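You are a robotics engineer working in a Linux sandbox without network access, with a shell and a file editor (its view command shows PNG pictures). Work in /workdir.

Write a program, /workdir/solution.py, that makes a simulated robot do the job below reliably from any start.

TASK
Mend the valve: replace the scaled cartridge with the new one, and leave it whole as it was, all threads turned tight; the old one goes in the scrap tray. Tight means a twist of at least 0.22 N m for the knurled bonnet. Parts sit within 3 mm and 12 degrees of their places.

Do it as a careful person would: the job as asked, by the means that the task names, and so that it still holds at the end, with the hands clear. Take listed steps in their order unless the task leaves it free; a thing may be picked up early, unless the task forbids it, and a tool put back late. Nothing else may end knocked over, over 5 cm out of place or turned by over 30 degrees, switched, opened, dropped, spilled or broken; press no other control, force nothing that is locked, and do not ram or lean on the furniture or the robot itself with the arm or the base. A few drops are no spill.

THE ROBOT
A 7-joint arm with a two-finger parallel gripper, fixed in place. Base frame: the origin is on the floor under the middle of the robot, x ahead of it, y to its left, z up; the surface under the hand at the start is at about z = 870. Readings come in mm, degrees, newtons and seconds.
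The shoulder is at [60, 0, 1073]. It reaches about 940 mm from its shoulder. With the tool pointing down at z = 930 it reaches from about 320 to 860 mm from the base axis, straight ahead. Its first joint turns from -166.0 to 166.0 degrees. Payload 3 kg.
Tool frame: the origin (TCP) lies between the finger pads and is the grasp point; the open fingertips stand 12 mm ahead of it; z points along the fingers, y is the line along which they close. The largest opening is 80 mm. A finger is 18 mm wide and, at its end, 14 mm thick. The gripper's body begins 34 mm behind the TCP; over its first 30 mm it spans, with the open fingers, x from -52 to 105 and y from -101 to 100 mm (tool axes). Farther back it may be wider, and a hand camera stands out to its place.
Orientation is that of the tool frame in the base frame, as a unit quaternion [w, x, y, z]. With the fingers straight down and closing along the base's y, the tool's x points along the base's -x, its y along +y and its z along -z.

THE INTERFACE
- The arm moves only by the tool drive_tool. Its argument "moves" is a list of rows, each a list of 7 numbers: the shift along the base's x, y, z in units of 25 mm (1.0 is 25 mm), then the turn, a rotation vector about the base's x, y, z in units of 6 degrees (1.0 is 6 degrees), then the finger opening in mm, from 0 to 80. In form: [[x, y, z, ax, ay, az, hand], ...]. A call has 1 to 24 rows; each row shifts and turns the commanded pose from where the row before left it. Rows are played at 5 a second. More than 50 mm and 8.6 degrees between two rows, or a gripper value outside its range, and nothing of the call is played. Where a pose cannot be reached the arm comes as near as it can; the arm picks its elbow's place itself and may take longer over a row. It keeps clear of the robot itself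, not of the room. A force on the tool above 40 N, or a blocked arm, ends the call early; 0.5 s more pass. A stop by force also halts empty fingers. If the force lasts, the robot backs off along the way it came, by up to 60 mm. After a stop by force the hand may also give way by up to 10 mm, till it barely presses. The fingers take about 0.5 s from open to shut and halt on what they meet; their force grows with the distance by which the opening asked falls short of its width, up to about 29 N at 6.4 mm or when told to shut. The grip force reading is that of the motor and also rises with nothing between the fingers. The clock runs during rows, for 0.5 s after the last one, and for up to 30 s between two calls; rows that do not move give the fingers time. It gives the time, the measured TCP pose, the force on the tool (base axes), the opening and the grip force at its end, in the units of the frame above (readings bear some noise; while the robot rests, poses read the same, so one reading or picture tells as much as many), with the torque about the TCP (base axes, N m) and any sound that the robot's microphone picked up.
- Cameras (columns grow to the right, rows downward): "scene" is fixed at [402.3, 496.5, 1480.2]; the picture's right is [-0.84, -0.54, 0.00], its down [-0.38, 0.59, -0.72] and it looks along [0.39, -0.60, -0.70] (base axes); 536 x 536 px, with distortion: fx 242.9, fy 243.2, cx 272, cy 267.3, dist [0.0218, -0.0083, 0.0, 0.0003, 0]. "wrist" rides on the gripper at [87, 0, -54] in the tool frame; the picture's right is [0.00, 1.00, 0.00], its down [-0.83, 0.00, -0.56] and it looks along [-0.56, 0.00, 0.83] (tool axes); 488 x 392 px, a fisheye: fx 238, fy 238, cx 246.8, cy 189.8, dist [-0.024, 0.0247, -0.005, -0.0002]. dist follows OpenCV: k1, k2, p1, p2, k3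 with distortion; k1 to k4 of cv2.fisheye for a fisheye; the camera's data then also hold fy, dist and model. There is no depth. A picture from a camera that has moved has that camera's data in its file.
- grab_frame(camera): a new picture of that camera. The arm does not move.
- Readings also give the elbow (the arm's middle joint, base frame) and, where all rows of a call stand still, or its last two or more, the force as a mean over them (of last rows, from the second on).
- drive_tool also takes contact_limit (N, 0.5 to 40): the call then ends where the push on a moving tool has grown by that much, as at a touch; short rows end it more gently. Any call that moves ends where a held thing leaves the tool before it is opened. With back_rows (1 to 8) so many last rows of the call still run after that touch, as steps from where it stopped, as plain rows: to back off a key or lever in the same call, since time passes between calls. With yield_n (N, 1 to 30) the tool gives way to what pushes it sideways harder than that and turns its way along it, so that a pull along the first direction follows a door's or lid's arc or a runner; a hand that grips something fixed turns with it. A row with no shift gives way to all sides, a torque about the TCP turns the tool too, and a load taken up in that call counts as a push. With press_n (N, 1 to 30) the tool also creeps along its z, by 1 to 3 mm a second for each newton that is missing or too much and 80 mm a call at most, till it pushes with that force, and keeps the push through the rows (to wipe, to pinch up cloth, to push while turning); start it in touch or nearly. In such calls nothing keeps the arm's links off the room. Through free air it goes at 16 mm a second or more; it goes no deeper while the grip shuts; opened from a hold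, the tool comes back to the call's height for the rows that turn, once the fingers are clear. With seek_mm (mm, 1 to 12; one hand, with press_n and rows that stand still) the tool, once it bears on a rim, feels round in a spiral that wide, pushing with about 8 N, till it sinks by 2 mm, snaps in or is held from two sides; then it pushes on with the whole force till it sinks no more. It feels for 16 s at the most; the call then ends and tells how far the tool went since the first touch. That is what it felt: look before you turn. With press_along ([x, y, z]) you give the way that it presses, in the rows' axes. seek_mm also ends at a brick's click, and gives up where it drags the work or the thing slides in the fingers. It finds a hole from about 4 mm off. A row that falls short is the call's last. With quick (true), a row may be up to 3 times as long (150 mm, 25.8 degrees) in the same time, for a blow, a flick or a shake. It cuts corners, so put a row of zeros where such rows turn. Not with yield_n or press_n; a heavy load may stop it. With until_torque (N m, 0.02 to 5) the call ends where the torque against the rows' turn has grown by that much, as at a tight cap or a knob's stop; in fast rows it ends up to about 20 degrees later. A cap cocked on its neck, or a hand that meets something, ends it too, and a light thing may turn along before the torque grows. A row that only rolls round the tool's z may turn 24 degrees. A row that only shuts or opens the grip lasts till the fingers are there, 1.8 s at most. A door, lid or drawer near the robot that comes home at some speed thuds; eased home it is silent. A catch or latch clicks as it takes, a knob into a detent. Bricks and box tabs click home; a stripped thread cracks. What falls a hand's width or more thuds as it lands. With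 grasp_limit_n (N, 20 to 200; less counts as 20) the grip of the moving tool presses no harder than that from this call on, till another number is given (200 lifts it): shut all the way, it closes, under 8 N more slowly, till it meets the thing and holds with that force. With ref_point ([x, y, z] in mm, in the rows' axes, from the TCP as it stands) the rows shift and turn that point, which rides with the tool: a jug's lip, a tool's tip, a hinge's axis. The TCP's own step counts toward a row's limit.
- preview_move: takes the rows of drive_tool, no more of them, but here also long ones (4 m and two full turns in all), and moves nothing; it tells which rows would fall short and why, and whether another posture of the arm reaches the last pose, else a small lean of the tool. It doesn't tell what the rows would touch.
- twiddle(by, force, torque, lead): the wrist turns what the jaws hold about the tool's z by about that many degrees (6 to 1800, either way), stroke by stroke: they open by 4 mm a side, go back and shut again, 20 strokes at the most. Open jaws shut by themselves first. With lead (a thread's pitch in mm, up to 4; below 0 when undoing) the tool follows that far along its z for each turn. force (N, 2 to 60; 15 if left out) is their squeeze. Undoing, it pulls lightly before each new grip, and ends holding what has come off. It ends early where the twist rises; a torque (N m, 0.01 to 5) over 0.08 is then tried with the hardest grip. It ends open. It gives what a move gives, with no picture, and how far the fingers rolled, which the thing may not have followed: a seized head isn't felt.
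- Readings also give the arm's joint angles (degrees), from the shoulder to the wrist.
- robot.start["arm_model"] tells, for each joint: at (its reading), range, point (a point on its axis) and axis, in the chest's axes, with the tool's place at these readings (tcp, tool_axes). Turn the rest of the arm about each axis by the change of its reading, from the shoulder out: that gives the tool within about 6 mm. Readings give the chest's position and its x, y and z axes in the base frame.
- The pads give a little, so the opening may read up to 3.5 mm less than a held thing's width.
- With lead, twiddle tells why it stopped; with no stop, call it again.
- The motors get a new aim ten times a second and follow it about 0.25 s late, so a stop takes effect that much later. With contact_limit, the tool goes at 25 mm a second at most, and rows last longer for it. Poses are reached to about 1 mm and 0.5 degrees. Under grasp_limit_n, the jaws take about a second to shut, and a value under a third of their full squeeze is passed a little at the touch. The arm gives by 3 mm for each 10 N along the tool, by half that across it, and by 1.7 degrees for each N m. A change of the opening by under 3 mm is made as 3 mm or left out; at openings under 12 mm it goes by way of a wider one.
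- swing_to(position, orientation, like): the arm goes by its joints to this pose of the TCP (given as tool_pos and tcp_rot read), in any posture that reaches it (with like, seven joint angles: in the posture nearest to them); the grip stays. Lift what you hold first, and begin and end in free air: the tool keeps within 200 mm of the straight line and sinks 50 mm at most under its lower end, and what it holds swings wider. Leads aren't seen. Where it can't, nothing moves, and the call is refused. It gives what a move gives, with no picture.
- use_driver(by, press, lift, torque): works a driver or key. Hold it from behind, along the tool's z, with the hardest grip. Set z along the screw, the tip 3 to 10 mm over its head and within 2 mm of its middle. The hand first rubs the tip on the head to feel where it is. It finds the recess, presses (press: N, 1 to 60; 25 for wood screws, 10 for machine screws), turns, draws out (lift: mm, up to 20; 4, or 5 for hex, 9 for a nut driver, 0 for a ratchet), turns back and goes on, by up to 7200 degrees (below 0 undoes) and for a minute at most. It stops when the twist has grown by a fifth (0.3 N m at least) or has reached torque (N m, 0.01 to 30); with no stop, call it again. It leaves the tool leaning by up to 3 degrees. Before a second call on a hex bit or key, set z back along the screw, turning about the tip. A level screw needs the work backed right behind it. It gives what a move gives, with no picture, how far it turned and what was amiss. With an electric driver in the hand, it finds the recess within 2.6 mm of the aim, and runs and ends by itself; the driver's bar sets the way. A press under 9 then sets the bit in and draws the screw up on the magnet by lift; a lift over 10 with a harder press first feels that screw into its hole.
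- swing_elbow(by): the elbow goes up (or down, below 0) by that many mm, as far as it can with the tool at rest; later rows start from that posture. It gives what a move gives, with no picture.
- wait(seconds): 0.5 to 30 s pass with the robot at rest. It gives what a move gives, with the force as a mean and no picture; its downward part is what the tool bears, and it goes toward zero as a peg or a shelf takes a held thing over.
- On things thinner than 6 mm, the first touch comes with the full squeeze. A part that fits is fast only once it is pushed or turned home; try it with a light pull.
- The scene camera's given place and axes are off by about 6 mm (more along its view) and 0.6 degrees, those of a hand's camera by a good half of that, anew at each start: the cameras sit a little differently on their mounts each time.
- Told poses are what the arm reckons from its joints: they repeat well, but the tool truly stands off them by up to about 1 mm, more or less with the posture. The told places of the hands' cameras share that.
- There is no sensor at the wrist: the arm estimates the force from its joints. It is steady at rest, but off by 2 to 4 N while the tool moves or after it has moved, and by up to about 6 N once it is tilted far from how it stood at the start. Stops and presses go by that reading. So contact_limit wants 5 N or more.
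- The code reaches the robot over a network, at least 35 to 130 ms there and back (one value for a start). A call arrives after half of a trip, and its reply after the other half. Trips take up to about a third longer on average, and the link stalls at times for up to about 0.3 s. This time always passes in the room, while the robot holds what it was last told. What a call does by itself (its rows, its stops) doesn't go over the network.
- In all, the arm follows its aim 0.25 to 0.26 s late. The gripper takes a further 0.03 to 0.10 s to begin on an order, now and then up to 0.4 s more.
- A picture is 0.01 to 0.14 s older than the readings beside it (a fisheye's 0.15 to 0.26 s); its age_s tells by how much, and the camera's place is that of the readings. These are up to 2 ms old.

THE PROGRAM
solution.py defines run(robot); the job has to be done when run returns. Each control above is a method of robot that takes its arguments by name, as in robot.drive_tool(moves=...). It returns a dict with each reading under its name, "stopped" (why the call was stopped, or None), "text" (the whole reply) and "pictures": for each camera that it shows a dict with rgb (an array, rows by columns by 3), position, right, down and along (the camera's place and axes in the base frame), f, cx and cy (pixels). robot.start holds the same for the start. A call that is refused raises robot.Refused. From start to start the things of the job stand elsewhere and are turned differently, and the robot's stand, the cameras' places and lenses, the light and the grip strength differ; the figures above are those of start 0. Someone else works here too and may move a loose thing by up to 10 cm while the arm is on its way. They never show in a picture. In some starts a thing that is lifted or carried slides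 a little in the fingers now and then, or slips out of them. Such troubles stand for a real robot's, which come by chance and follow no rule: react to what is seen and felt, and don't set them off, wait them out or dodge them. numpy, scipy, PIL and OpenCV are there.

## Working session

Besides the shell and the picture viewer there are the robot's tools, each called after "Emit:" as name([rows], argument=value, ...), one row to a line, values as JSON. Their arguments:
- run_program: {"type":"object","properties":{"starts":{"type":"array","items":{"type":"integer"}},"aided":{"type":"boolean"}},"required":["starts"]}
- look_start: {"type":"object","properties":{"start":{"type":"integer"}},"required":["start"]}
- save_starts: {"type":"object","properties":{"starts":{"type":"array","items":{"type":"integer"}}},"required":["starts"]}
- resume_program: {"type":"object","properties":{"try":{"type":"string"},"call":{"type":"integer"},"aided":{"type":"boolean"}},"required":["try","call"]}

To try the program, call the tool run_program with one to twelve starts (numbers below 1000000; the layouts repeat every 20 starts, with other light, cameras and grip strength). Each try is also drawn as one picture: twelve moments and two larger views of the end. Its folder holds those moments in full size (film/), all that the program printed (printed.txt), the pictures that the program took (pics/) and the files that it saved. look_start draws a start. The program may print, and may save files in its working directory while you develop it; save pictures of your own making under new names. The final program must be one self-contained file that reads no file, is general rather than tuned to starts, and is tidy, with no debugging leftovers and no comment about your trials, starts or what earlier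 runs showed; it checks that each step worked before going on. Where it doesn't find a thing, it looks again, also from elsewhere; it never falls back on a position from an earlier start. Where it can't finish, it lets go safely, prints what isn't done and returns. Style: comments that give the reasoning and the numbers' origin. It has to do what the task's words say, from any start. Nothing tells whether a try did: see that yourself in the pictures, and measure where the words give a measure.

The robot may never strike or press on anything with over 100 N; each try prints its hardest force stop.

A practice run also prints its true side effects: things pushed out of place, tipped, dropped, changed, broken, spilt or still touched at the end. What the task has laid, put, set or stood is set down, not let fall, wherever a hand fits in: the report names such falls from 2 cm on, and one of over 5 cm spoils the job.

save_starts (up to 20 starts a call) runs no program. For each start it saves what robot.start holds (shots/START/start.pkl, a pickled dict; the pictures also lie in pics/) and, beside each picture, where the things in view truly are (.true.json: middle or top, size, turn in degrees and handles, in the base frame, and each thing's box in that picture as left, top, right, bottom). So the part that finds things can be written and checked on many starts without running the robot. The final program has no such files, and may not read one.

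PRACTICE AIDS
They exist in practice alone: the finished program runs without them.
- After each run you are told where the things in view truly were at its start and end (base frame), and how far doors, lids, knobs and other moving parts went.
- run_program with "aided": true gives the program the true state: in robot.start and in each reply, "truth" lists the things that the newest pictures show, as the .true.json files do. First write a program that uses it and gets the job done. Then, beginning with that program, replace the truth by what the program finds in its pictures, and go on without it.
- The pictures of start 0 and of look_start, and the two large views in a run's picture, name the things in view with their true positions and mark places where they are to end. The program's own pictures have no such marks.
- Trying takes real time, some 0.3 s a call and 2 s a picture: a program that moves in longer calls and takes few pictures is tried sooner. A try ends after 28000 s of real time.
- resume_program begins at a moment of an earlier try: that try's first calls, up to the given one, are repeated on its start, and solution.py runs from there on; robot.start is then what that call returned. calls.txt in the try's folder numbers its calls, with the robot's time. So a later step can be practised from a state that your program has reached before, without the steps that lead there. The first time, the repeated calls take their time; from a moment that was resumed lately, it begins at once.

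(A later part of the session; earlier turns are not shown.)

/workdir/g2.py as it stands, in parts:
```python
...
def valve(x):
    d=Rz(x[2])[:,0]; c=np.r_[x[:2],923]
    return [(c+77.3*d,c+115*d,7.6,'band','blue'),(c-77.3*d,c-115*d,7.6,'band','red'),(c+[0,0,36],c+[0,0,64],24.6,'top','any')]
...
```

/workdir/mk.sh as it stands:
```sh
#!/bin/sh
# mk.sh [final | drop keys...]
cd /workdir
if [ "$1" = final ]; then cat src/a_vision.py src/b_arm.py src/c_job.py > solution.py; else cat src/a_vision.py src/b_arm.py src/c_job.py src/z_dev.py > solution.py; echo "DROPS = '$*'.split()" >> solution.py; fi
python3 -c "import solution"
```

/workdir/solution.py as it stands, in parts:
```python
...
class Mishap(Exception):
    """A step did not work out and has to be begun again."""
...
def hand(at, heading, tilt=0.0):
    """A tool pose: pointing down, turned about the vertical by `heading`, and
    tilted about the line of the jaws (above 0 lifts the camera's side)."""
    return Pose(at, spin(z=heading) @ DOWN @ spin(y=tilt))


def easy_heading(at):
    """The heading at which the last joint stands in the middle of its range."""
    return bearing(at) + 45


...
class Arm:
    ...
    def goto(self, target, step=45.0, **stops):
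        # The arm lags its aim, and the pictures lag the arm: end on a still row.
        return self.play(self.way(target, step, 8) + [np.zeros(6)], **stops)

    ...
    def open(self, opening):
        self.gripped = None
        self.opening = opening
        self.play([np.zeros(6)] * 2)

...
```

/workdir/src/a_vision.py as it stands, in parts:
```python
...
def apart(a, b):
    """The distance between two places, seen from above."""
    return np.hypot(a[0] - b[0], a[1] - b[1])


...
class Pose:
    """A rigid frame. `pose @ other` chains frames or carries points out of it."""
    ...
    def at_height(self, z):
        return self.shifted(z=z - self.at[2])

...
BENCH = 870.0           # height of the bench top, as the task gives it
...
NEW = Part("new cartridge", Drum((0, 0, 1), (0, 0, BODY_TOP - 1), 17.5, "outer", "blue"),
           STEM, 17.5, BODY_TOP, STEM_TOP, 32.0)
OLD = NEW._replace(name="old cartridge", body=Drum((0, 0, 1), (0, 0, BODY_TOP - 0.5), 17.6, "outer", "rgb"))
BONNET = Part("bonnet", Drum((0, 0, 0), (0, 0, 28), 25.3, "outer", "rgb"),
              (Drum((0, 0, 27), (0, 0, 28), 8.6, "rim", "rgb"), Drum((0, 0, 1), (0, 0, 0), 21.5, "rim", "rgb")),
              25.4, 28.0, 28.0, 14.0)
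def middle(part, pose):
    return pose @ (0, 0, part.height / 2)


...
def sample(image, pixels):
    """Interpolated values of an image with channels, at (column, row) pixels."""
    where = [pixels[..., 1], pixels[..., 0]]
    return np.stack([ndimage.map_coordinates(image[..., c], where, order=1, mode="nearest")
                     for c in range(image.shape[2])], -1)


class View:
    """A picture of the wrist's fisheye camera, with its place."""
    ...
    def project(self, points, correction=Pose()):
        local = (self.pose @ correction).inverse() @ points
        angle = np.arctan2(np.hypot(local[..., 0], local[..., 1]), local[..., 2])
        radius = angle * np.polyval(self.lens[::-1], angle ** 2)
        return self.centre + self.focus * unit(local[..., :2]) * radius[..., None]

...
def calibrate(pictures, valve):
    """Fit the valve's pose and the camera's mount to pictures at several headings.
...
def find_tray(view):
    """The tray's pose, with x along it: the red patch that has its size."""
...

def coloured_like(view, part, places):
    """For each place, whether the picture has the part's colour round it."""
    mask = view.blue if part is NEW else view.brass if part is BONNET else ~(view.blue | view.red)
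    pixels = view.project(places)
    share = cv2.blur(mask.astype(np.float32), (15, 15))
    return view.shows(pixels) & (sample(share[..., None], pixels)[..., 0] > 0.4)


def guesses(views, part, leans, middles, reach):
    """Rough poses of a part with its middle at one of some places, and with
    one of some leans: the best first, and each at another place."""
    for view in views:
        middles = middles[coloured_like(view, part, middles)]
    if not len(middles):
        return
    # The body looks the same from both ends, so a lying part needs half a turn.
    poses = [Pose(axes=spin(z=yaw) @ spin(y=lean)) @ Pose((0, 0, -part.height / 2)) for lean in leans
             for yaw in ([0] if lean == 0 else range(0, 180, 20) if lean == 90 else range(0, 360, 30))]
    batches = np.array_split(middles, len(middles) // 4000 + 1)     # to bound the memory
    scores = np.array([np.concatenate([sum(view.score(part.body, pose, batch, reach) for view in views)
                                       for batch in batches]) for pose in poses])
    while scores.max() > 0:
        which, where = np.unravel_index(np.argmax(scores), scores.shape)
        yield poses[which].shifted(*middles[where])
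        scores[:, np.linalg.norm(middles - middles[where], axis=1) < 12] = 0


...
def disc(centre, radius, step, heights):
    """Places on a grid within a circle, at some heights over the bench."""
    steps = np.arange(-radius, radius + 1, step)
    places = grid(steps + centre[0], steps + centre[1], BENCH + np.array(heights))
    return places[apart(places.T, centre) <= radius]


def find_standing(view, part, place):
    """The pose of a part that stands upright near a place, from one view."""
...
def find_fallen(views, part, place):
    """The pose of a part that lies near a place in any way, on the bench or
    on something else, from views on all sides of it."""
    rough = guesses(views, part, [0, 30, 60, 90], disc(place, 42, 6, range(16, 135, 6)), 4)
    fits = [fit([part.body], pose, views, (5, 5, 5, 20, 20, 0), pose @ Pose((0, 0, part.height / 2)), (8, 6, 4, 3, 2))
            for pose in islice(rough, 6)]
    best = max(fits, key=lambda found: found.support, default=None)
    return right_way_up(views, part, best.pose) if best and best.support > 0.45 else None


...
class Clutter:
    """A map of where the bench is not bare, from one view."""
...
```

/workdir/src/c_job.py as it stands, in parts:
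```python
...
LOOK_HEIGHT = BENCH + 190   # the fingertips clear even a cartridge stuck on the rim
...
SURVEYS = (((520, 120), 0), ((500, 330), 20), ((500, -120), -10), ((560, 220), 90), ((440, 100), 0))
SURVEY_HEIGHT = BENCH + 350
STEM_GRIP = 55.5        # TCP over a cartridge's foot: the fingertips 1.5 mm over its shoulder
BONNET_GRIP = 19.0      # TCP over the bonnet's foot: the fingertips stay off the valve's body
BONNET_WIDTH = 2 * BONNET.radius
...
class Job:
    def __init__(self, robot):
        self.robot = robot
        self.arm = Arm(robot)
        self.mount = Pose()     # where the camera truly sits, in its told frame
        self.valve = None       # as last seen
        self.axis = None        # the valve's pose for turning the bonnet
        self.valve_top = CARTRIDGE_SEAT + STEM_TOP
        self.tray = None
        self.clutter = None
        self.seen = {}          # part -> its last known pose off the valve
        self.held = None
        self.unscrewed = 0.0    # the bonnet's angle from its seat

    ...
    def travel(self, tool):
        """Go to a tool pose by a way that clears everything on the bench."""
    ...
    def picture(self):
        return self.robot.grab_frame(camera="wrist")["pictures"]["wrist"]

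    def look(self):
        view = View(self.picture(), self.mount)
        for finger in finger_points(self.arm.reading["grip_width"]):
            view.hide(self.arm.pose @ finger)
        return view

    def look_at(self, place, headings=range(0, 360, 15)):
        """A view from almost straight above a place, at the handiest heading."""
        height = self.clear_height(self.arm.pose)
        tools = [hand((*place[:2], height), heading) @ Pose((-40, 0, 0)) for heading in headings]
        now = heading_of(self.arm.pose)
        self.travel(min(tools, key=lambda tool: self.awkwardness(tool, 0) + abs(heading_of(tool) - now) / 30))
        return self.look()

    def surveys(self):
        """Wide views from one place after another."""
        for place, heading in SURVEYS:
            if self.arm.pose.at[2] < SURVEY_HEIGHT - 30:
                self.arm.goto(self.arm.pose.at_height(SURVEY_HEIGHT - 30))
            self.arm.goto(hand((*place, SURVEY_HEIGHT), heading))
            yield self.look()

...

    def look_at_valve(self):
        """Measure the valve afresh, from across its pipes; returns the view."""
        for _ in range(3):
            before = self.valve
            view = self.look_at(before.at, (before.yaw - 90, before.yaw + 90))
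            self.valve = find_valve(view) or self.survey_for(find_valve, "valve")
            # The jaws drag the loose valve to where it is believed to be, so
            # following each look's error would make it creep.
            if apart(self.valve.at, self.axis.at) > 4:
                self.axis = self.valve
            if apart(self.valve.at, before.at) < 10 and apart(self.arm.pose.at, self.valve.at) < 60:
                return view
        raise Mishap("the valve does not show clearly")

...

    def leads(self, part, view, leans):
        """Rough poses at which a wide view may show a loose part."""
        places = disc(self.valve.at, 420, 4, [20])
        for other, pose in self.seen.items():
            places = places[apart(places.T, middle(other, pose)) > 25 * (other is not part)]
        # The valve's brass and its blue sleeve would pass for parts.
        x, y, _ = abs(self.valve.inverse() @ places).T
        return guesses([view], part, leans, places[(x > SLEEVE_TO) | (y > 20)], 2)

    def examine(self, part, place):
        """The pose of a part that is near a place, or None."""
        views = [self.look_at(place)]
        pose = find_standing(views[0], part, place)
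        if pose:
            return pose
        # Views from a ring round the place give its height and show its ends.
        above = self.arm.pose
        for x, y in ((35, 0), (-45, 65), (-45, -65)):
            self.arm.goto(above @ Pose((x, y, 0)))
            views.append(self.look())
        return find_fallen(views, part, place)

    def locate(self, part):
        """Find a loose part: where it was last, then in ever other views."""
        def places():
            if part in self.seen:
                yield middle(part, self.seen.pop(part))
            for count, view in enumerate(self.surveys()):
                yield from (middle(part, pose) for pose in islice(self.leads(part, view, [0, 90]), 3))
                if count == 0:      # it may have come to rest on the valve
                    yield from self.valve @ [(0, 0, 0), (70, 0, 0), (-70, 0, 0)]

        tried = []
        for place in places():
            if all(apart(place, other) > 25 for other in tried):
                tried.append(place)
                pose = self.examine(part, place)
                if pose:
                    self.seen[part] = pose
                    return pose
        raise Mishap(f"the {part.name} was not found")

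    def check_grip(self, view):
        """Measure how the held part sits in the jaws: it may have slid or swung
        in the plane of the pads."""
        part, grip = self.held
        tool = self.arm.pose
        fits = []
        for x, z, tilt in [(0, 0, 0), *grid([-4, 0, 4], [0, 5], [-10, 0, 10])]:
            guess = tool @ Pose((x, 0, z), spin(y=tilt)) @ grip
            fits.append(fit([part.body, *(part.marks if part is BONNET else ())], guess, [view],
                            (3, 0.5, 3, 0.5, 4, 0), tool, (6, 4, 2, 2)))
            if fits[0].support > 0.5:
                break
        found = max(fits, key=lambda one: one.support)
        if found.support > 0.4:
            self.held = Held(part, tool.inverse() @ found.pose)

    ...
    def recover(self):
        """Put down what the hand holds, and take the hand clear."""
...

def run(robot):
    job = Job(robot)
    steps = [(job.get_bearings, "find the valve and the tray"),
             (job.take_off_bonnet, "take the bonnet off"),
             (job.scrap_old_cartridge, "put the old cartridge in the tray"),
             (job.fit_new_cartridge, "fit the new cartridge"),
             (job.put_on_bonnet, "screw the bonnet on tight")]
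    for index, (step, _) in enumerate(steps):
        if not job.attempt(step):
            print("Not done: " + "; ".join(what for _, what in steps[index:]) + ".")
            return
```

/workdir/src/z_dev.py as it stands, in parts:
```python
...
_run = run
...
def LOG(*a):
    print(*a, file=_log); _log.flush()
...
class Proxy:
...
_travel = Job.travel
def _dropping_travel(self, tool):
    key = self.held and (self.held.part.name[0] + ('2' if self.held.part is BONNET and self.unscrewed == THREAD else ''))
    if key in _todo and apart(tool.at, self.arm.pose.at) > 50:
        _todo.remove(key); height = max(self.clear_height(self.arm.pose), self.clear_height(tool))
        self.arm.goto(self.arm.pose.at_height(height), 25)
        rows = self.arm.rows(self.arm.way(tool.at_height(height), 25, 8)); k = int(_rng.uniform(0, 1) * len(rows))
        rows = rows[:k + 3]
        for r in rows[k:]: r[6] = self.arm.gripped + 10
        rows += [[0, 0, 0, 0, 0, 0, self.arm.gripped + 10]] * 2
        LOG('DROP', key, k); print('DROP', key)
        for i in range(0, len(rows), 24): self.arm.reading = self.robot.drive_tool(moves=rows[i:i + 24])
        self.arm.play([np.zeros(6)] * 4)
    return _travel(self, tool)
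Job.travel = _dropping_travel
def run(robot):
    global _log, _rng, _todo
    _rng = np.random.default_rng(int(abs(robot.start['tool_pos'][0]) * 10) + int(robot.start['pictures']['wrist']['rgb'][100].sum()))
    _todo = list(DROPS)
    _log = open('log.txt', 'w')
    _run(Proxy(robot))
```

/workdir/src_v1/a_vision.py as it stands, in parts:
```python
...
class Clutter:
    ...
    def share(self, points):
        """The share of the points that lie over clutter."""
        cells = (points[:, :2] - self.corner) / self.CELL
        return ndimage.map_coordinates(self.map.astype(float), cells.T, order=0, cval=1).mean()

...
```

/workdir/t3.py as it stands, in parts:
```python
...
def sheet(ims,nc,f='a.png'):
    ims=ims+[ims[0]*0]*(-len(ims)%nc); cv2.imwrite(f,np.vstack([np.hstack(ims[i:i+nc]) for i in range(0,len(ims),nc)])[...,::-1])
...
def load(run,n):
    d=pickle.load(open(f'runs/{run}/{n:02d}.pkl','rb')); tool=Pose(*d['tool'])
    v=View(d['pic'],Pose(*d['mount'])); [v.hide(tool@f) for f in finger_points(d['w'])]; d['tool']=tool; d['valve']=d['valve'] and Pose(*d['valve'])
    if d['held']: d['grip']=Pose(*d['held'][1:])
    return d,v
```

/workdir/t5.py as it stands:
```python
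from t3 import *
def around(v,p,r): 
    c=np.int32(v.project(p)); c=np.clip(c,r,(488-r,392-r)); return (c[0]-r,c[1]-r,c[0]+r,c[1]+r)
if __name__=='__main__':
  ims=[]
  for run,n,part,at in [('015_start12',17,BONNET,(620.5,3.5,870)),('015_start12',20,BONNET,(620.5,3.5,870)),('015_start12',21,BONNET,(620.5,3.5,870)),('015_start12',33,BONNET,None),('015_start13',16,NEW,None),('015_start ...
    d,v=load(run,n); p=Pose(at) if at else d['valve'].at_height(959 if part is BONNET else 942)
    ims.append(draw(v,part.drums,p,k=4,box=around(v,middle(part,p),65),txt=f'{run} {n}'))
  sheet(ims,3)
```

```bash
cd /workdir && cat > t14.py <<'EOF'
from t5 import *
ims=[]
for s in range(4):
    d,v=load(f'021_start{s}',11); c=np.array(d['truth']['scaled cartridge']['centre'])
    im=cv2.resize(v.rgb.astype(np.uint8)[40:330,170:488],None,fx=2.5,fy=2.5,interpolation=cv2.INTER_CUBIC)
    p=(v.project(c)-(170,40))*2.5; cv2.circle(im,tuple(np.int32(p)),60,(0,255,0),1); ims.append(im[:560])
sheet(ims,2)
EOF
python3 t14.py
```

```text
(no output)
```

View /workdir/a.png

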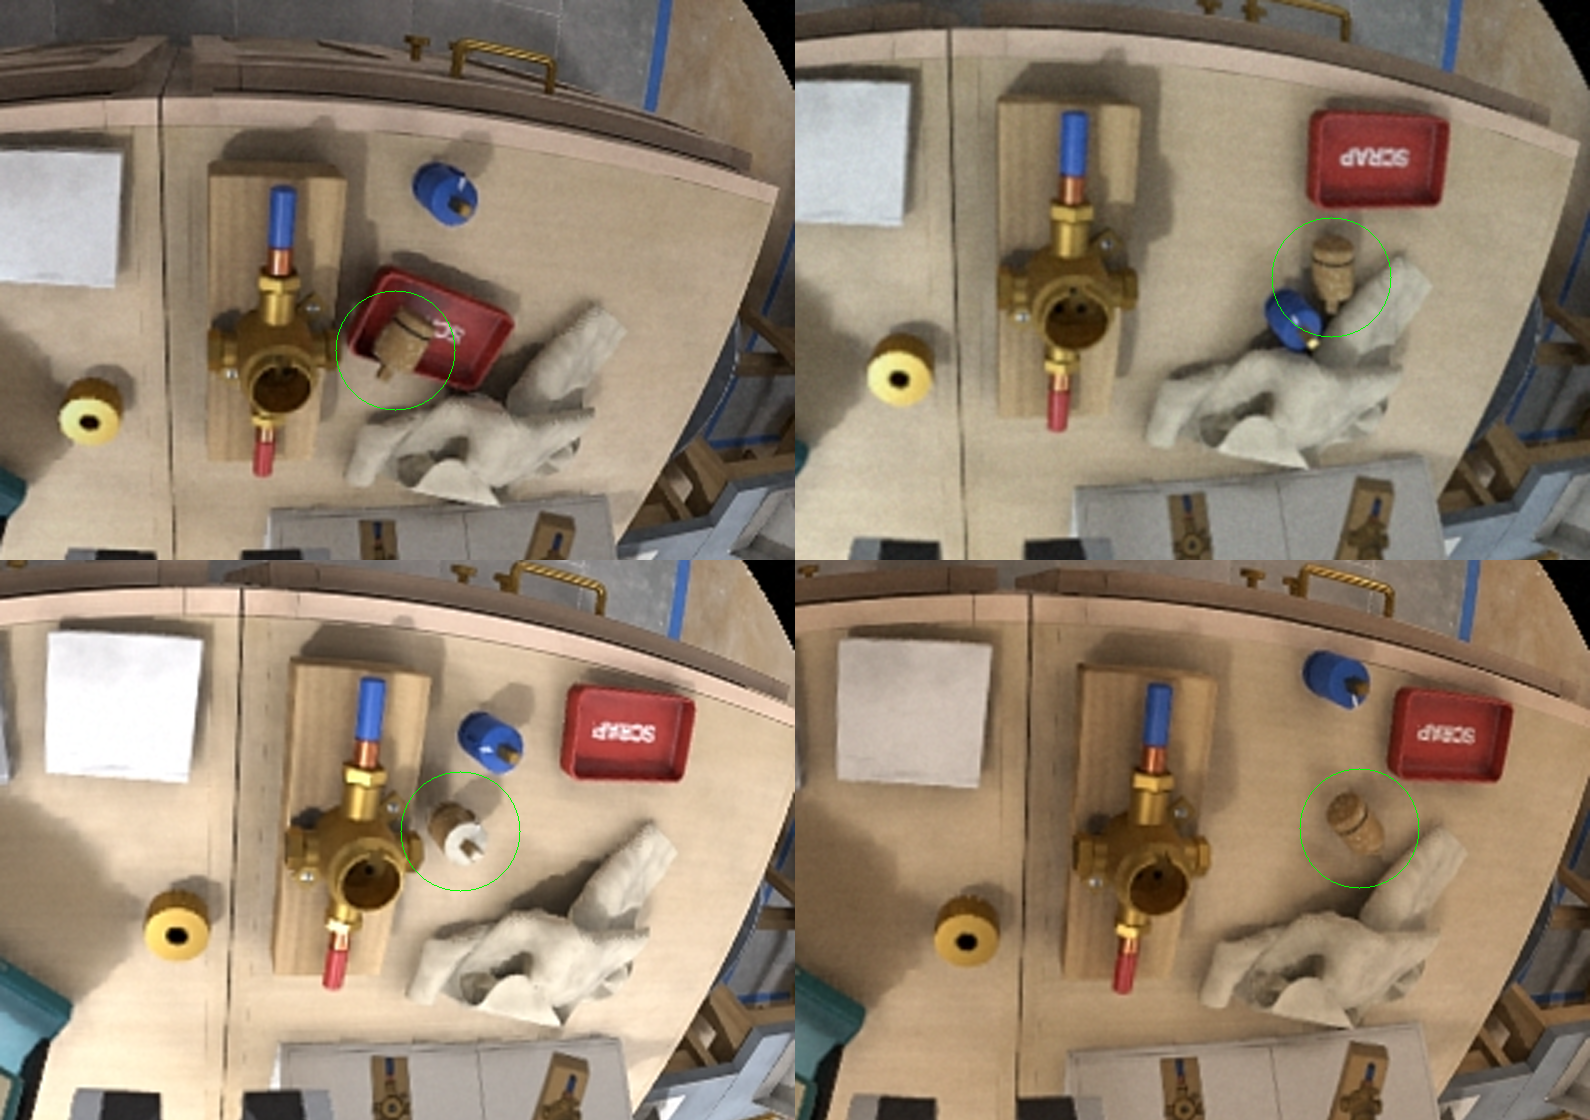

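```bash
cd /workdir && python3 - <<'EOF'
s=open('src/c_job.py').read()
old=s[s.index('    def surveys(self):'):s.index('    def look_at_valve(self):')]
new='''    def go_high(self, place, heading=0):
        """Go to where the camera has a wide view."""
        if self.arm.pose.at[2] < SURVEY_HEIGHT - 30:
            self.arm.goto(self.arm.pose.at_height(SURVEY_HEIGHT - 30))
        self.arm.goto(hand((*place, SURVEY_HEIGHT), heading))

    def survey_for(self, finder, name):
        """Look for something from one place after another."""
        for place, heading in SURVEYS:
            self.go_high(place, heading)
            found = finder(self.look())
            if found:
                return found
        raise Mishap(f"the {name} was not found")

    def get_bearings(self):
        """Find the valve, find on it how the camera sits on its mount, and note
        how the bench looks before anything is touched."""
        self.valve = self.survey_for(find_valve, "valve")
        places = self.valve.at[:2] + np.array(OVERVIEWS)
        wide, close = [], []
        for place in places:
            self.go_high(place)
            wide.append(self.picture())
        for turn in (-45, 35, 115):
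            self.travel(hand(self.valve.at_height(LOOK_HEIGHT).at, easy_heading(self.valve.at) + turn))
            close.append(self.picture())
        found = calibrate(wide[-1:] + close, self.valve)
        if found.support < 0.45:
            raise Mishap("the valve does not show clearly")
        self.valve = self.axis = found.pose
        self.mount = found.correction
        views = [View(picture, self.mount) for picture in wide]
        self.overviews = list(zip(places, views))
        self.clutter = Clutter(views[-1], self.valve.at)
        self.tray = find_tray(views[1]) or self.survey_for(find_tray, "tray")
        for place in islice(leads(NEW, views, views, self.valve.at), 1):
            self.seen[NEW] = Pose(place).at_height(BENCH)

'''
s=s.replace(old,new)
old=s[s.index('    def leads(self, part, view, leans):'):s.index('    def check_grip(')]
new='''    def examine(self, part, place):
        """The pose of a part that rests near a place in any way, or None."""
        # Views from a ring round the place give its height and show its ends.
        views = [self.look_at(place)]
        above = self.arm.pose
        for x, y in ((35, 0), (-45, 65), (-45, -65)):
            self.arm.goto(above @ Pose((x, y, 0)))
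            views.append(self.look())
        return find_fallen(views, part, place)

    def sightings(self, part):
        """Try to find a loose part: where it was last, then wherever the bench
        has changed. Yields a pose or None for each try."""
        last = self.seen.pop(part, None)
        if last:
            place = middle(part, last)
            yield find_standing(self.look_at(place), part, place) if last.lean < 20 else self.examine(part, place)
        views = []
        for place, _ in self.overviews:
            self.go_high(place)
            views.append(self.look())
        places = leads(part, views, [view for _, view in self.overviews], self.valve.at)
        others = [middle(other, pose) for other, pose in self.seen.items()]
        for place in islice((p for p in places if all(apart(p, other) > 25 for other in others)), 4):
            yield self.examine(part, place)

    def locate(self, part):
        for pose in filter(None, self.sightings(part)):
            self.seen[part] = pose
            return pose
        raise Mishap(f"the {part.name} was not found")

'''
s=s.replace(old,new)
s=s.replace("SURVEY_HEIGHT = BENCH + 350\n","SURVEY_HEIGHT = BENCH + 350\nOVERVIEWS = ((-40, -130), (-40, 190), (-40, 0))     # tool places, from the valve\n")
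s=s.replace("        self.clutter = None\n","        self.clutter = None\n        self.overviews = []     # (tool place, view) of the untouched bench\n",1)
open('src/c_job.py','w').write(s)

s=open('src/a_vision.py').read()
old=s[s.index('def coloured_like('):s.index('def guesses(')]
new='''def coloured_like(view, part):
    return view.blue if part is NEW else view.brass if part is BONNET else ~(view.blue | view.red)


def change(view, earlier):
    """From 0 to 1, how much each pixel differs from a picture taken at the same pose."""
    now, then = (np.log(cv2.GaussianBlur(one.rgb, (0, 0), 1) + 10) for one in (view, earlier))
    now -= np.median(now - then, axis=(0, 1))
    # Poses repeat to a pixel, so only what exceeds the neighbours counts.
    around = np.ones((3, 3))
    excess = np.maximum(now - cv2.dilate(then, around), cv2.erode(then, around) - now).max(-1)
    return np.clip(excess / 0.15, 0, 1)


def leads(part, views, earlier, centre):
    """Places where several wide views agree that a part may be, the likeliest first."""
    places = disc(centre, 440, 5, range(16, 130, 8))
    places = places[apart(places.T, (0, 0)) < 860]
    votes = []
    for view, then in zip(views, earlier):
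        sign = coloured_like(view, part) * view.open * (1.0 if part is NEW else change(view, then))
        votes.append(sample(cv2.GaussianBlur(sign, (0, 0), 6)[..., None], view.project(places))[:, 0])
    votes = np.prod(np.array(votes) + 0.05, 0)
    while votes.max() > 0.002:
        place = places[np.argmax(votes)]
        yield place
        votes[apart(places.T, place) < 35] = 0


'''
s=s.replace(old,new)
s=s.replace('''        middles = middles[coloured_like(view, part, middles)]
''','''        share = cv2.blur(coloured_like(view, part).astype(np.float32), (15, 15))
        middles = middles[sample(share[..., None], view.project(middles))[:, 0] > 0.4]
''')
s=s.replace("disc(place, 42, 6, range(16, 135, 6)), 4)","disc(place, 24, 6, np.arange(max(place[2] - BENCH - 24, 14), place[2] - BENCH + 25, 6)), 4)")
open('src/a_vision.py','w').write(s)

s=open('src/z_dev.py').read()
s=s.replace("def run(robot):\n    global _log,","""GUIDED = False
_leads = leads
def leads(part, views, earlier, centre):
    found = list(islice(_leads(part, views, earlier, centre), 6))
    t = _proxy.T.get({'o': 'scaled cartridge', 'n': 'new cartridge', 'b': 'knurled bonnet'}[part.name[0]])
    LOG('LEADS', part.name, [np.round(p).tolist() for p in found], 'truth', t and t['centre'])
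    return iter([np.array(t['centre'])] if GUIDED and views is not earlier else found)
def run(robot):
    global _proxy, _log,""").replace("    _run(Proxy(robot))","    _proxy = Proxy(robot)\n    _run(_proxy)")
s=s.replace("""    return _travel(self, tool)
Job.travel""","""    return _travel(self, tool)
Job.travel""")
open('src/z_dev.py','w').write(s)
EOF
./mk.sh && cat >> solution.py <<'EOF'
# data collection: drop each part in turn, take overviews and close views at the true place
def run(robot):
    global _proxy, _log, _rng, _todo
    _rng = np.random.default_rng(int(abs(robot.start['tool_pos'][0]) * 10) + int(robot.start['pictures']['wrist']['rgb'][100].sum()))
    _log = open('log.txt', 'w'); _proxy = Proxy(robot); _todo = []
    job = Job(_proxy); job.get_bearings()
    def study(part, name):
        job.recover(); views = []
        for place, _ in job.overviews:
            job.go_high(place); views.append(job.look())
        first = _proxy.n - 2
        leads(part, views, [v for _, v in job.overviews], job.valve.at)
        c = np.array(_proxy.T[name]['centre']); LOG('STUDY', part.name[0], first, _proxy.T[name])
        if c[2] > 860 and apart(c, (0, 0)) < 820:
            job.examine(part, c + np.r_[_rng.normal(0, 4, 2), 0])
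    for part, key, name, step in ((BONNET, 'b', 'knurled bonnet', job.take_off_bonnet), (OLD, 'o', 'scaled cartridge', job.scrap_old_cartridge), (NEW, 'n', 'new cartridge', job.fit_new_cartridge)):
        _todo.append(key)
        try: step()
        except Mishap as m:
            if 'slipped' not in str(m): print(m)
        study(part, name)
EOF
```

```text
(no output)
```

Emit:
run_program(starts=[4,5,6,7,8,9,15,16], aided=true)

```text
start 4: the program ran to its end; ended at 237 s after 190 calls; force stops 0; side effects: wj scaled was dropped, not set down; wj bonnet was dropped, not set down; picture: runs/022_start4/film.png
truly, at the start (base frame, mm): new cartridge middle [609.0, 330.0, 900.0], turned -98.0 degrees; knurled bonnet middle [655.0, 225.0, 973.0], turned -90.0 degrees; scaled cartridge middle [654.0, 225.0, 972.0], turned -90.0 degrees; tray top [545.0, 438.0, 874.0], turned -91.0 degrees; shower valve middle [655.0, 225.0, 920.0], turned -90.0 degrees; scrap tray middle [545.0, 438.0, 881.0], turned -91.0 degrees; stone sample middle [570.0, 69.0, 878.0], turned -96.0 degrees
truly, at the end (base frame, mm): new cartridge middle [657.0, 226.0, 972.0], turned -90.0 degrees; knurled bonnet middle [667.0, 109.0, 884.0], turned 29.0 degrees; scaled cartridge middle [711.0, 409.0, 887.0], turned -179.0 degrees; tray top [543.0, 439.0, 874.0], turned -91.0 degrees; shower valve middle [658.0, 225.0, 920.0], turned -90.0 degrees; canvas drop cloth middle [767.0, 445.0, 891.0], its own corners [[745.0, 453.0, 872.0], [823.0, 321.0, 871.0], [762.0, 395.0, 930.0], [662.0, 581.0, 872.0]], 17% lying open; shower valve leaflet middle [994.0, 432.0, 1003.0], turned -92.0 degrees; scrap tray middle [543.0, 439.0, 881.0], turned -91.0 degrees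; stone sample middle [570.0, 69.0, 878.0], turned -96.0 degrees; flood light head middle [808.0, -95.0, 1023.0], turned to 0.0 degrees (shut 0.0, open 60.0); island cabinet drawer middle [681.0, 450.0, 740.0], slid to 0.0 (shut 0.0, open 400.0); stone sample middle [571.0, -62.0, 878.0], turned -90.0 degrees; flood light middle [858.0, -136.0, 955.0], turned -130.0 degrees
truly, parts that move: flood light head turns from 0 (shut) to 60 (open) degrees: 0 at the start, 0 to 0 on the way, 0 at the end; island cabinet drawer slides from 0 (shut) to 400 (open) mm: 0 at the start, 0 to 0 on the way, 0 at the end; drawer cabinet drawer slides from 0 (shut) to 400 (open) mm: 0 at the start, 0 to 0 on the way, 0 at the end
DROP b
DROP o
DROP n

start 5: the program ran to its end; ended at 205 s after 158 calls; force stops 0; side effects: wj scaled was dropped, not set down; picture: runs/022_start5/film.png
truly, at the start (base frame, mm): new cartridge middle [531.0, 319.0, 900.0], turned -159.0 degrees; knurled bonnet middle [605.0, 225.0, 973.0], turned -90.0 degrees; scaled cartridge middle [604.0, 225.0, 972.0], turned -90.0 degrees; tray top [520.0, 462.0, 874.0], turned -112.0 degrees; scrap tray middle [520.0, 462.0, 881.0], turned -112.0 degrees; shower valve middle [605.0, 225.0, 920.0], turned -90.0 degrees; stone sample middle [520.0, 70.0, 878.0], turned -96.0 degrees
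truly, at the end (base frame, mm): new cartridge middle [609.0, 222.0, 993.0], turned -99.0 degrees; scaled cartridge middle [513.0, 464.0, 892.0], turned 3.0 degrees; tray top [520.0, 462.0, 874.0], turned -112.0 degrees; canvas drop cloth middle [717.0, 445.0, 891.0], its own corners [[694.0, 453.0, 872.0], [772.0, 321.0, 871.0], [711.0, 395.0, 928.0], [612.0, 581.0, 872.0]], 17% lying open; scrap tray middle [520.0, 462.0, 881.0], turned -112.0 degrees; shower valve middle [604.0, 225.0, 920.0], turned -90.0 degrees; island cabinet drawer middle [631.0, 450.0, 740.0], slid to 0.0 (shut 0.0, open 400.0); shower valve leaflet middle [934.0, 434.0, 1003.0], turned -83.0 degrees; stone sample middle [520.0, 70.0, 878.0], turned -96.0 degrees
truly, parts that move: flood light head turns from 0 (shut) to 60 (open) degrees: 0 at the start, 0 to 0 on the way, 0 at the end; island cabinet drawer slides from 0 (shut) to 400 (open) mm: 0 at the start, 0 to 0 on the way, 0 at the end; drawer cabinet drawer slides from 0 (shut) to 400 (open) mm: 0 at the start, 0 to 0 on the way, 0 at the end
DROP b
DROP o
DROP n

start 6: the program ran to its end; ended at 223 s after 158 calls; force stops 0; side effects: wj scaled was dropped, not set down; picture: runs/022_start6/film.png
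truly, at the start (base frame, mm): new cartridge middle [687.0, 312.0, 900.0], turned 139.0 degrees; knurled bonnet middle [705.0, 225.0, 973.0], turned -90.0 degrees; scaled cartridge middle [704.0, 225.0, 972.0], turned -90.0 degrees; tray top [621.0, 493.0, 874.0], turned -106.0 degrees; scrap tray middle [621.0, 493.0, 881.0], turned -106.0 degrees; shower valve middle [705.0, 225.0, 920.0], turned -90.0 degrees
truly, at the end (base frame, mm): new cartridge middle [679.0, 437.0, 900.0], turned -132.0 degrees; knurled bonnet middle [737.0, 81.0, 884.0], turned 47.0 degrees; scaled cartridge middle [643.0, 366.0, 900.0], turned -52.0 degrees; tray top [621.0, 493.0, 874.0], turned -106.0 degrees; shower valve middle [705.0, 225.0, 920.0], turned -90.0 degrees; canvas drop cloth middle [817.0, 445.0, 891.0], its own corners [[795.0, 453.0, 872.0], [873.0, 321.0, 871.0], [811.0, 394.0, 928.0], [712.0, 581.0, 872.0]], 17% lying open; scrap tray middle [621.0, 493.0, 881.0], turned -106.0 degrees; shower valve leaflet middle [1003.0, 420.0, 1003.0], turned -89.0 degrees; island cabinet drawer middle [731.0, 450.0, 740.0], slid to 0.0 (shut 0.0, open 400.0); stone sample middle [620.0, 69.0, 878.0], turned -96.0 degrees
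truly, parts that move: flood light head turns from 0 (shut) to 60 (open) degrees: 0 at the start, 0 to 0 on the way, 0 at the end; island cabinet drawer slides from 0 (shut) to 400 (open) mm: 0 at the start, 0 to 0 on the way, 0 at the end; drawer cabinet drawer slides from 0 (shut) to 400 (open) mm: 0 at the start, 0 to 0 on the way, 0 at the end
DROP b
DROP o
DROP n

start 7: the program ran to its end; ended at 197 s after 158 calls; force stops 0; side effects: wj scaled was dropped, not set down; wj cartridge was dropped, not set down; wj bonnet was dropped, not set down; picture: runs/022_start7/film.png
truly, at the start (base frame, mm): new cartridge middle [501.0, 280.0, 900.0], turned -85.0 degrees; knurled bonnet middle [605.0, 175.0, 973.0], turned -90.0 degrees; scaled cartridge middle [604.0, 175.0, 972.0], turned -90.0 degrees; tray top [496.0, 404.0, 874.0], turned -92.0 degrees; stone sample middle [520.0, 19.0, 878.0], turned -96.0 degrees; stone sample middle [521.0, -112.0, 878.0], turned -90.0 degrees; flood light head middle [758.0, -145.0, 1023.0], turned to 0.0 degrees (shut 0.0, open 60.0); shower valve middle [605.0, 175.0, 920.0], turned -90.0 degrees
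truly, at the end (base frame, mm): new cartridge middle [531.0, 257.0, 900.0], turned -86.0 degrees; knurled bonnet middle [685.0, 86.0, 884.0], turned -25.0 degrees; scaled cartridge middle [577.0, 261.0, 900.0], turned -124.0 degrees; tray top [496.0, 404.0, 874.0], turned -92.0 degrees; canvas drop cloth middle [717.0, 395.0, 891.0], its own corners [[695.0, 403.0, 872.0], [773.0, 271.0, 871.0], [711.0, 344.0, 928.0], [612.0, 531.0, 872.0]], 17% lying open; shower valve middle [605.0, 175.0, 920.0], turned -90.0 degrees; scrap tray middle [496.0, 404.0, 881.0], turned -92.0 degrees; shower valve leaflet middle [902.0, 396.0, 1003.0], turned -91.0 degrees; island cabinet drawer middle [631.0, 400.0, 740.0], slid to 0.0 (shut 0.0, open 400.0); stone sample middle [520.0, 19.0, 878.0], turned -96.0 degrees
truly, parts that move: flood light head turns from 0 (shut) to 60 (open) degrees: 0 at the start, 0 to 0 on the way, 0 at the end; island cabinet drawer slides from 0 (shut) to 400 (open) mm: 0 at the start, 0 to 0 on the way, 0 at the end; drawer cabinet drawer slides from 0 (shut) to 400 (open) mm: 0 at the start, 0 to 0 on the way, 0 at the end
DROP b
DROP o
DROP n

start 8: the program ran to its end; ended at 213 s after 157 calls; force stops 0; side effects: wj scaled was dropped, not set down; picture: runs/022_start8/film.png
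truly, at the start (base frame, mm): new cartridge middle [466.0, 183.0, 900.0], turned -112.0 degrees; knurled bonnet middle [605.0, 75.0, 973.0], turned -90.0 degrees; scaled cartridge middle [604.0, 75.0, 972.0], turned -90.0 degrees; tray top [516.0, 293.0, 874.0], turned -99.0 degrees; stone sample middle [520.0, -80.0, 878.0], turned -96.0 degrees; stone sample middle [521.0, -212.0, 878.0], turned -90.0 degrees; shower valve middle [605.0, 75.0, 920.0], turned -90.0 degrees; flood light head middle [758.0, -244.0, 1023.0], turned to 0.0 degrees (shut 0.0, open 60.0)
truly, at the end (base frame, mm): new cartridge middle [609.0, 64.0, 987.0], turned -116.0 degrees; knurled bonnet middle [694.0, -33.0, 884.0], turned -10.0 degrees; scaled cartridge middle [568.0, 229.0, 900.0], turned -163.0 degrees; tray top [516.0, 293.0, 874.0], turned -99.0 degrees; shower valve middle [605.0, 76.0, 920.0], turned -90.0 degrees; flood light head middle [758.0, -244.0, 1023.0], turned to 0.0 degrees (shut 0.0, open 60.0); stone sample middle [520.0, -80.0, 878.0], turned -96.0 degrees; canvas drop cloth middle [717.0, 295.0, 891.0], its own corners [[694.0, 303.0, 872.0], [772.0, 171.0, 871.0], [711.0, 245.0, 928.0], [612.0, 431.0, 872.0]], 17% lying open; stone sample middle [521.0, -212.0, 878.0], turned -90.0 degrees; shower valve leaflet middle [952.0, 252.0, 1003.0], turned -91.0 degrees; flood light middle [808.0, -286.0, 955.0], turned -130.0 degrees; scrap tray middle [516.0, 293.0, 881.0], turned -99.0 degrees; battery pack middle [858.0, -328.0, 924.0], turned -130.0 degrees; flood light switch middle [797.0, -368.0, 915.0], turned to -0.0 degrees (shut 0.0, open 50.0); island cabinet drawer middle [631.0, 300.0, 740.0], slid to 0.0 (shut 0.0, open 400.0)
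truly, parts that move: flood light head turns from 0 (shut) to 60 (open) degrees: 0 at the start, 0 to 0 on the way, 0 at the end; island cabinet drawer slides from 0 (shut) to 400 (open) mm: 0 at the start, 0 to 0 on the way, 0 at the end; drawer cabinet drawer slides from 0 (shut) to 400 (open) mm: 0 at the start, 0 to 0 on the way, 0 at the end; flood light switch turns from 0 (shut) to 50 (open) degrees: -0 at the start, -0 to -0 on the way, -0 at the end
DROP b
DROP o
DROP n

start 9: the program ran to its end; ended at 209 s after 158 calls; force stops 0; side effects: wj scaled was dropped, not set down; wj cartridge was dropped, not set down; wj bonnet was dropped, not set down; picture: runs/022_start9/film.png
truly, at the start (base frame, mm): new cartridge middle [461.0, 286.0, 900.0], turned 35.0 degrees; knurled bonnet middle [555.0, 175.0, 973.0], turned -90.0 degrees; scaled cartridge middle [554.0, 175.0, 972.0], turned -90.0 degrees; tray top [471.0, 421.0, 874.0], turned -82.0 degrees; shower valve middle [555.0, 175.0, 920.0], turned -90.0 degrees; stone sample middle [470.0, 19.0, 878.0], turned -96.0 degrees; scrap tray middle [471.0, 421.0, 881.0], turned -82.0 degrees; stone sample middle [471.0, -112.0, 878.0], turned -90.0 degrees
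truly, at the end (base frame, mm): new cartridge middle [493.0, 243.0, 900.0], turned -10.0 degrees; knurled bonnet middle [634.0, 69.0, 884.0], turned 38.0 degrees; scaled cartridge middle [594.0, 289.0, 886.0], turned 40.0 degrees; tray top [471.0, 421.0, 874.0], turned -82.0 degrees; canvas drop cloth middle [667.0, 395.0, 891.0], its own corners [[645.0, 403.0, 872.0], [723.0, 271.0, 871.0], [661.0, 344.0, 928.0], [562.0, 531.0, 872.0]], 17% lying open; shower valve middle [554.0, 175.0, 920.0], turned -90.0 degrees; scrap tray middle [471.0, 421.0, 881.0], turned -82.0 degrees; shower valve leaflet middle [881.0, 360.0, 1003.0], turned -84.0 degrees; island cabinet drawer middle [581.0, 400.0, 740.0], slid to 0.0 (shut 0.0, open 400.0); stone sample middle [470.0, 19.0, 878.0], turned -96.0 degrees
truly, parts that move: flood light head turns from 0 (shut) to 60 (open) degrees: 0 at the start, 0 to 0 on the way, 0 at the end; island cabinet drawer slides from 0 (shut) to 400 (open) mm: 0 at the start, 0 to 0 on the way, 0 at the end; drawer cabinet drawer slides from 0 (shut) to 400 (open) mm: 0 at the start, 0 to 0 on the way, 0 at the end
DROP b
DROP o
DROP n

start 15: the program ran to its end; ended at 188 s after 148 calls; force stops 0; side effects: wj cartridge on the floor; wj scaled was dropped, not set down; picture: runs/022_start15/film.png
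truly, at the start (base frame, mm): new cartridge middle [468.0, 419.0, 900.0], turned -94.0 degrees; knurled bonnet middle [605.0, 275.0, 973.0], turned -90.0 degrees; scaled cartridge middle [603.0, 275.0, 972.0], turned -90.0 degrees; tray top [580.0, 423.0, 874.0], turned -123.0 degrees; shower valve middle [605.0, 275.0, 920.0], turned -90.0 degrees; stone sample middle [520.0, 120.0, 878.0], turned -96.0 degrees; scrap tray middle [580.0, 423.0, 881.0], turned -123.0 degrees; stone sample middle [521.0, -12.0, 878.0], turned -90.0 degrees; canvas drop cloth middle [717.0, 495.0, 891.0], its own corners [[694.0, 503.0, 872.0], [772.0, 371.0, 871.0], [711.0, 445.0, 928.0], [612.0, 631.0, 872.0]], 17% lying open; flood light head middle [758.0, -44.0, 1023.0], turned to 0.0 degrees (shut 0.0, open 60.0)
truly, at the end (base frame, mm): new cartridge middle [299.0, 35.0, 17.0], turned -106.0 degrees; knurled bonnet middle [692.0, 161.0, 884.0], turned -40.0 degrees; scaled cartridge middle [563.0, 397.0, 891.0], turned 60.0 degrees; tray top [579.0, 423.0, 874.0], turned -123.0 degrees; shower valve middle [606.0, 276.0, 920.0], turned -90.0 degrees; scrap tray middle [579.0, 423.0, 881.0], turned -123.0 degrees; stone sample middle [520.0, 120.0, 878.0], turned -96.0 degrees; flood light head middle [757.0, -46.0, 1023.0], turned to 1.1 degrees (shut 0.0, open 60.0); canvas drop cloth middle [717.0, 495.0, 891.0], its own corners [[694.0, 503.0, 872.0], [772.0, 371.0, 871.0], [711.0, 445.0, 928.0], [612.0, 631.0, 872.0]], 17% lying open; stone sample middle [521.0, -12.0, 878.0], turned -90.0 degrees
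truly, parts that move: flood light head turns from 0 (shut) to 60 (open) degrees: 0 at the start, 0 to 1.1 on the way, 1.1 at the end; island cabinet drawer slides from 0 (shut) to 400 (open) mm: 0 at the start, 0 to 0 on the way, 0 at the end; drawer cabinet drawer slides from 0 (shut) to 400 (open) mm: 0 at the start, 0 to 0 on the way, 0 at the end
DROP b
DROP o

start 16: the program ran to its end; ended at 237 s after 186 calls; force stops 0; side effects: none; picture: runs/022_start16/film.png
truly, at the start (base frame, mm): new cartridge middle [403.0, 337.0, 900.0], turned -95.0 degrees; knurled bonnet middle [555.0, 175.0, 973.0], turned -90.0 degrees; scaled cartridge middle [554.0, 175.0, 972.0], turned -90.0 degrees; tray top [505.0, 370.0, 874.0], turned -90.0 degrees; stone sample middle [470.0, 19.0, 878.0], turned -96.0 degrees; stone sample middle [471.0, -112.0, 878.0], turned -90.0 degrees; shower valve middle [555.0, 175.0, 920.0], turned -90.0 degrees; flood light head middle [708.0, -145.0, 1023.0], turned to 0.0 degrees (shut 0.0, open 60.0)
truly, at the end (base frame, mm): new cartridge middle [484.0, 255.0, 900.0], turned -93.0 degrees; knurled bonnet middle [556.0, 175.0, 981.0], turned 13.0 degrees; scaled cartridge middle [554.0, 175.0, 972.0], turned -90.0 degrees; tray top [505.0, 370.0, 874.0], turned -90.0 degrees; scrap tray middle [505.0, 370.0, 881.0], turned -90.0 degrees; canvas drop cloth middle [667.0, 395.0, 891.0], its own corners [[645.0, 403.0, 872.0], [723.0, 271.0, 871.0], [661.0, 344.0, 928.0], [562.0, 531.0, 872.0]], 17% lying open; shower valve middle [556.0, 175.0, 920.0], turned -90.0 degrees; island cabinet drawer middle [581.0, 400.0, 740.0], slid to 0.0 (shut 0.0, open 400.0); shower valve leaflet middle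 [886.0, 405.0, 1003.0], turned -92.0 degrees; stone sample middle [470.0, 19.0, 878.0], turned -96.0 degrees
truly, parts that move: flood light head turns from 0 (shut) to 60 (open) degrees: 0 at the start, 0 to 0 on the way, 0 at the end; island cabinet drawer slides from 0 (shut) to 400 (open) mm: 0 at the start, 0 to 0 on the way, 0 at the end; drawer cabinet drawer slides from 0 (shut) to 400 (open) mm: 0 at the start, 0 to 0 on the way, 0 at the end; flood light switch turns from 0 (shut) to 50 (open) degrees: -0 at the start, -0 to -0 on the way, -0 at the end
DROP b
the old cartridge was not found
DROP n
```

```bash
cd /workdir && for s in 4 5 6 7 8 9 15 16; do echo == $s; grep -E "^LEADS|^STUDY|^<< examine" runs/022_start$s/log.txt | tail -n +2 | sed -E "s/\.0//g; s/, /,/g; s/LEADS ([a-z])[a-z ]* \[(\[[^]]*\])?(,\[[^]]*\])?.* truth/L \1 \2\3 truth/; s/\{'name'.*'yaw'/yaw/; s/,'foot.*//" | paste -sd' ' | sed 's/ L /\nL /g' | cut -c1-190; done; echo; grep -nE "^#" runs/022_start15/log.txt | awk '{for(i=1;i<=NF;i++) if($i ~ /^N\[/){ if($i!=p) print; p=$i}}' | cut -c1-210 | head
```

```text
== 4
L b [662,116,886],[652,221,934] truth [667,109,884] STUDY b 10 yaw: 29,'tilt': 0 << examine <[670.3,107.1,867.6] yaw 90.7 lean 3.6> 
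L o [654,121,886],[659,226,974] truth [711,409,887] STUDY o 18 yaw: -179,'tilt': 90
L n [660,227,966],[565,227,918] truth [657,226,972] STUDY n 32 yaw: -90,'tilt': 0 << examine None 
== 5
L b [654,100,886],[624,120,934] truth [604,225,1027] STUDY b 10 yaw: 16,'tilt': 0 << examine None 
L o [644,109,886],[604,224,966] truth [603,225,972] STUDY o 18 yaw: -90,'tilt': 0 << examine <[616.9,219.2,938.5] yaw 150.3 lean 24.1> 
L n [604,225,982],[509,225,926] truth [531,319,900] STUDY n 29 yaw: -159,'tilt': 0 << examine None 
== 6
L b [736,80,886],[696,225,942] truth [737,81,884] STUDY b 10 yaw: 47,'tilt': 0 << examine <[738.2,79.5,868.7] yaw 179.3 lean 3.2> 
L o [726,90,886],[631,360,886] truth [643,366,900] STUDY o 18 yaw: -52,'tilt': 0 << examine <[645.4,365.8,870.2] yaw 0 lean 0.3> 
L n [681,435,886],[611,225,926] truth [679,437,900] STUDY n 29 yaw: -132,'tilt': 0 << examine <[680.4,435.4,871.3] yaw -0 lean 0.3> 
== 7
L b [685,91,894],[600,171,934] truth [685,86,884] STUDY b 10 yaw: -25,'tilt': 0 << examine <[688.6,86.9,868] yaw -179.9 lean 4.5> 
L o [561,246,902],[606,176,966] truth [577,261,900] STUDY o 18 yaw: -124,'tilt': 0 << examine <[576.8,263.3,870.4] yaw 0.1 lean 5> 
L n [535,256,886],[510,176,918] truth [531,257,900] STUDY n 29 yaw: -86,'tilt': 0 << examine <[531.8,258.1,871.3] yaw 0 lean 0.9> 
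== 8
L b [685,-29,886],[595,76,950] truth [694,-33,884] STUDY b 10 yaw: -10,'tilt': 0 << examine <[694.8,-33,868.5] yaw -0 lean 1> 
L o [680,-23,886],[605,77,966] truth [568,229,900] STUDY o 18 yaw: -163,'tilt': 0 << examine <[569.2,227.8,870.5] yaw 0 lean 0.7> 
L n [605,72,982],[510,77,918] truth [609,64,987] STUDY n 29 yaw: -116,'tilt': 64 << examine <[596.4,87.9,974.5] yaw -60 lean 63.4> 
== 9
L b [629,75,886],[544,175,942] truth [634,69,884] STUDY b 10 yaw: 38,'tilt': 0 << examine <[633.9,68.3,868.3] yaw 0 lean 1.7> 
L o [578,290,886],[623,75,886] truth [594,289,886] STUDY o 18 yaw: 40,'tilt': 90 << examine <[573.7,311.3,878.6] yaw -62.5 lean 70.8> 
L n [492,245,894],[457,175,918] truth [493,243,900] STUDY n 29 yaw: -10,'tilt': 0 << examine <[492,244.8,871.1] yaw 0 lean 1.3> 
== 15
L b [690,166,886],[610,276,934] truth [692,161,884] STUDY b 10 yaw: -40,'tilt': 0 << examine <[694.2,161,868.3] yaw 179.7 lean 1.7> 
L o [675,173,886],[610,278,966] truth [563,397,891] STUDY o 18 yaw: 60,'tilt': 90 << examine <[537.8,413.9,898.5] yaw -30.3 lean 104.8> 
L n [511,277,926] truth [299,35,17] STUDY n 29 yaw: -106,'tilt': 90
== 16
L b [556,181,966],[591,181,910] truth [556,175,981] STUDY b 10 yaw: 13,'tilt': 0 << examine <[556.1,176.4,966.6] yaw -30.6 lean 2.7> 
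L o [556,181,966],[851,-94,942] truth [554,175,972] << examine None  << examine None  << examine None  << examine None 
L o [706,-49,886],[716,-89,998] truth [554,175,972] STUDY o 37 yaw: -90,'tilt': 0 << examine None 
L n [486,256,894],[461,176,918] truth [484,255,900] STUDY n 48 yaw: -93,'tilt': 0 << examine <[485.8,256.5,871.2] yaw -0 lean 0.2> 

2:#1 t0.9 2r  [447.5, 254.3, 1189.8] h0.0 l0.0 F [0.3, 0.0, 0.2] Mz -0.25 w 80.1 K[605,275,973]-90/0 S[603,275,972]-90/0 N[468,419,900]-94/0 V[605,275,920]-90 
211:#138 t177.0 2r  [469.7, 420.3, 926.1] h-2.9 l0.2 F [0.0, 1.9, -0.5] Mz 0.0 w 8.3 K[692,161,884]-40/0 S[563,397,891]60/90 N[468,420,901]-92/0 V[606,276,920]-90 
215:#139 t178.4 6r  [469.2, 420.3, 1042.8] h-2.7 l0.0 F [-0.3, 1.6, -1.1] Mz -0.23 w 0.0 K[692,161,884]-40/0 S[563,397,891]60/90 N[429,367,884]-23/98 V[606,276,920]-90 stopped in row 6: the held thing left the 
219:#140 t179.6 2r  [469.3, 420.4, 1042.6] h-2.9 l0.2 F [1.1, 1.2, -0.9] Mz -0.09 w 13.9 K[692,161,884]-40/0 S[563,397,891]60/90 N[287,42,20]4/118 V[606,276,920]-90 
220:#141 t180.5 2r  [469.2, 420.2, 1060.0] h-2.9 l0.2 F [0.1, 0.3, -0.3] Mz -0.11 w 13.9 K[692,161,884]-40/0 S[563,397,891]60/90 N[299,35,17]-106/90 V[606,276,920]-90 
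```

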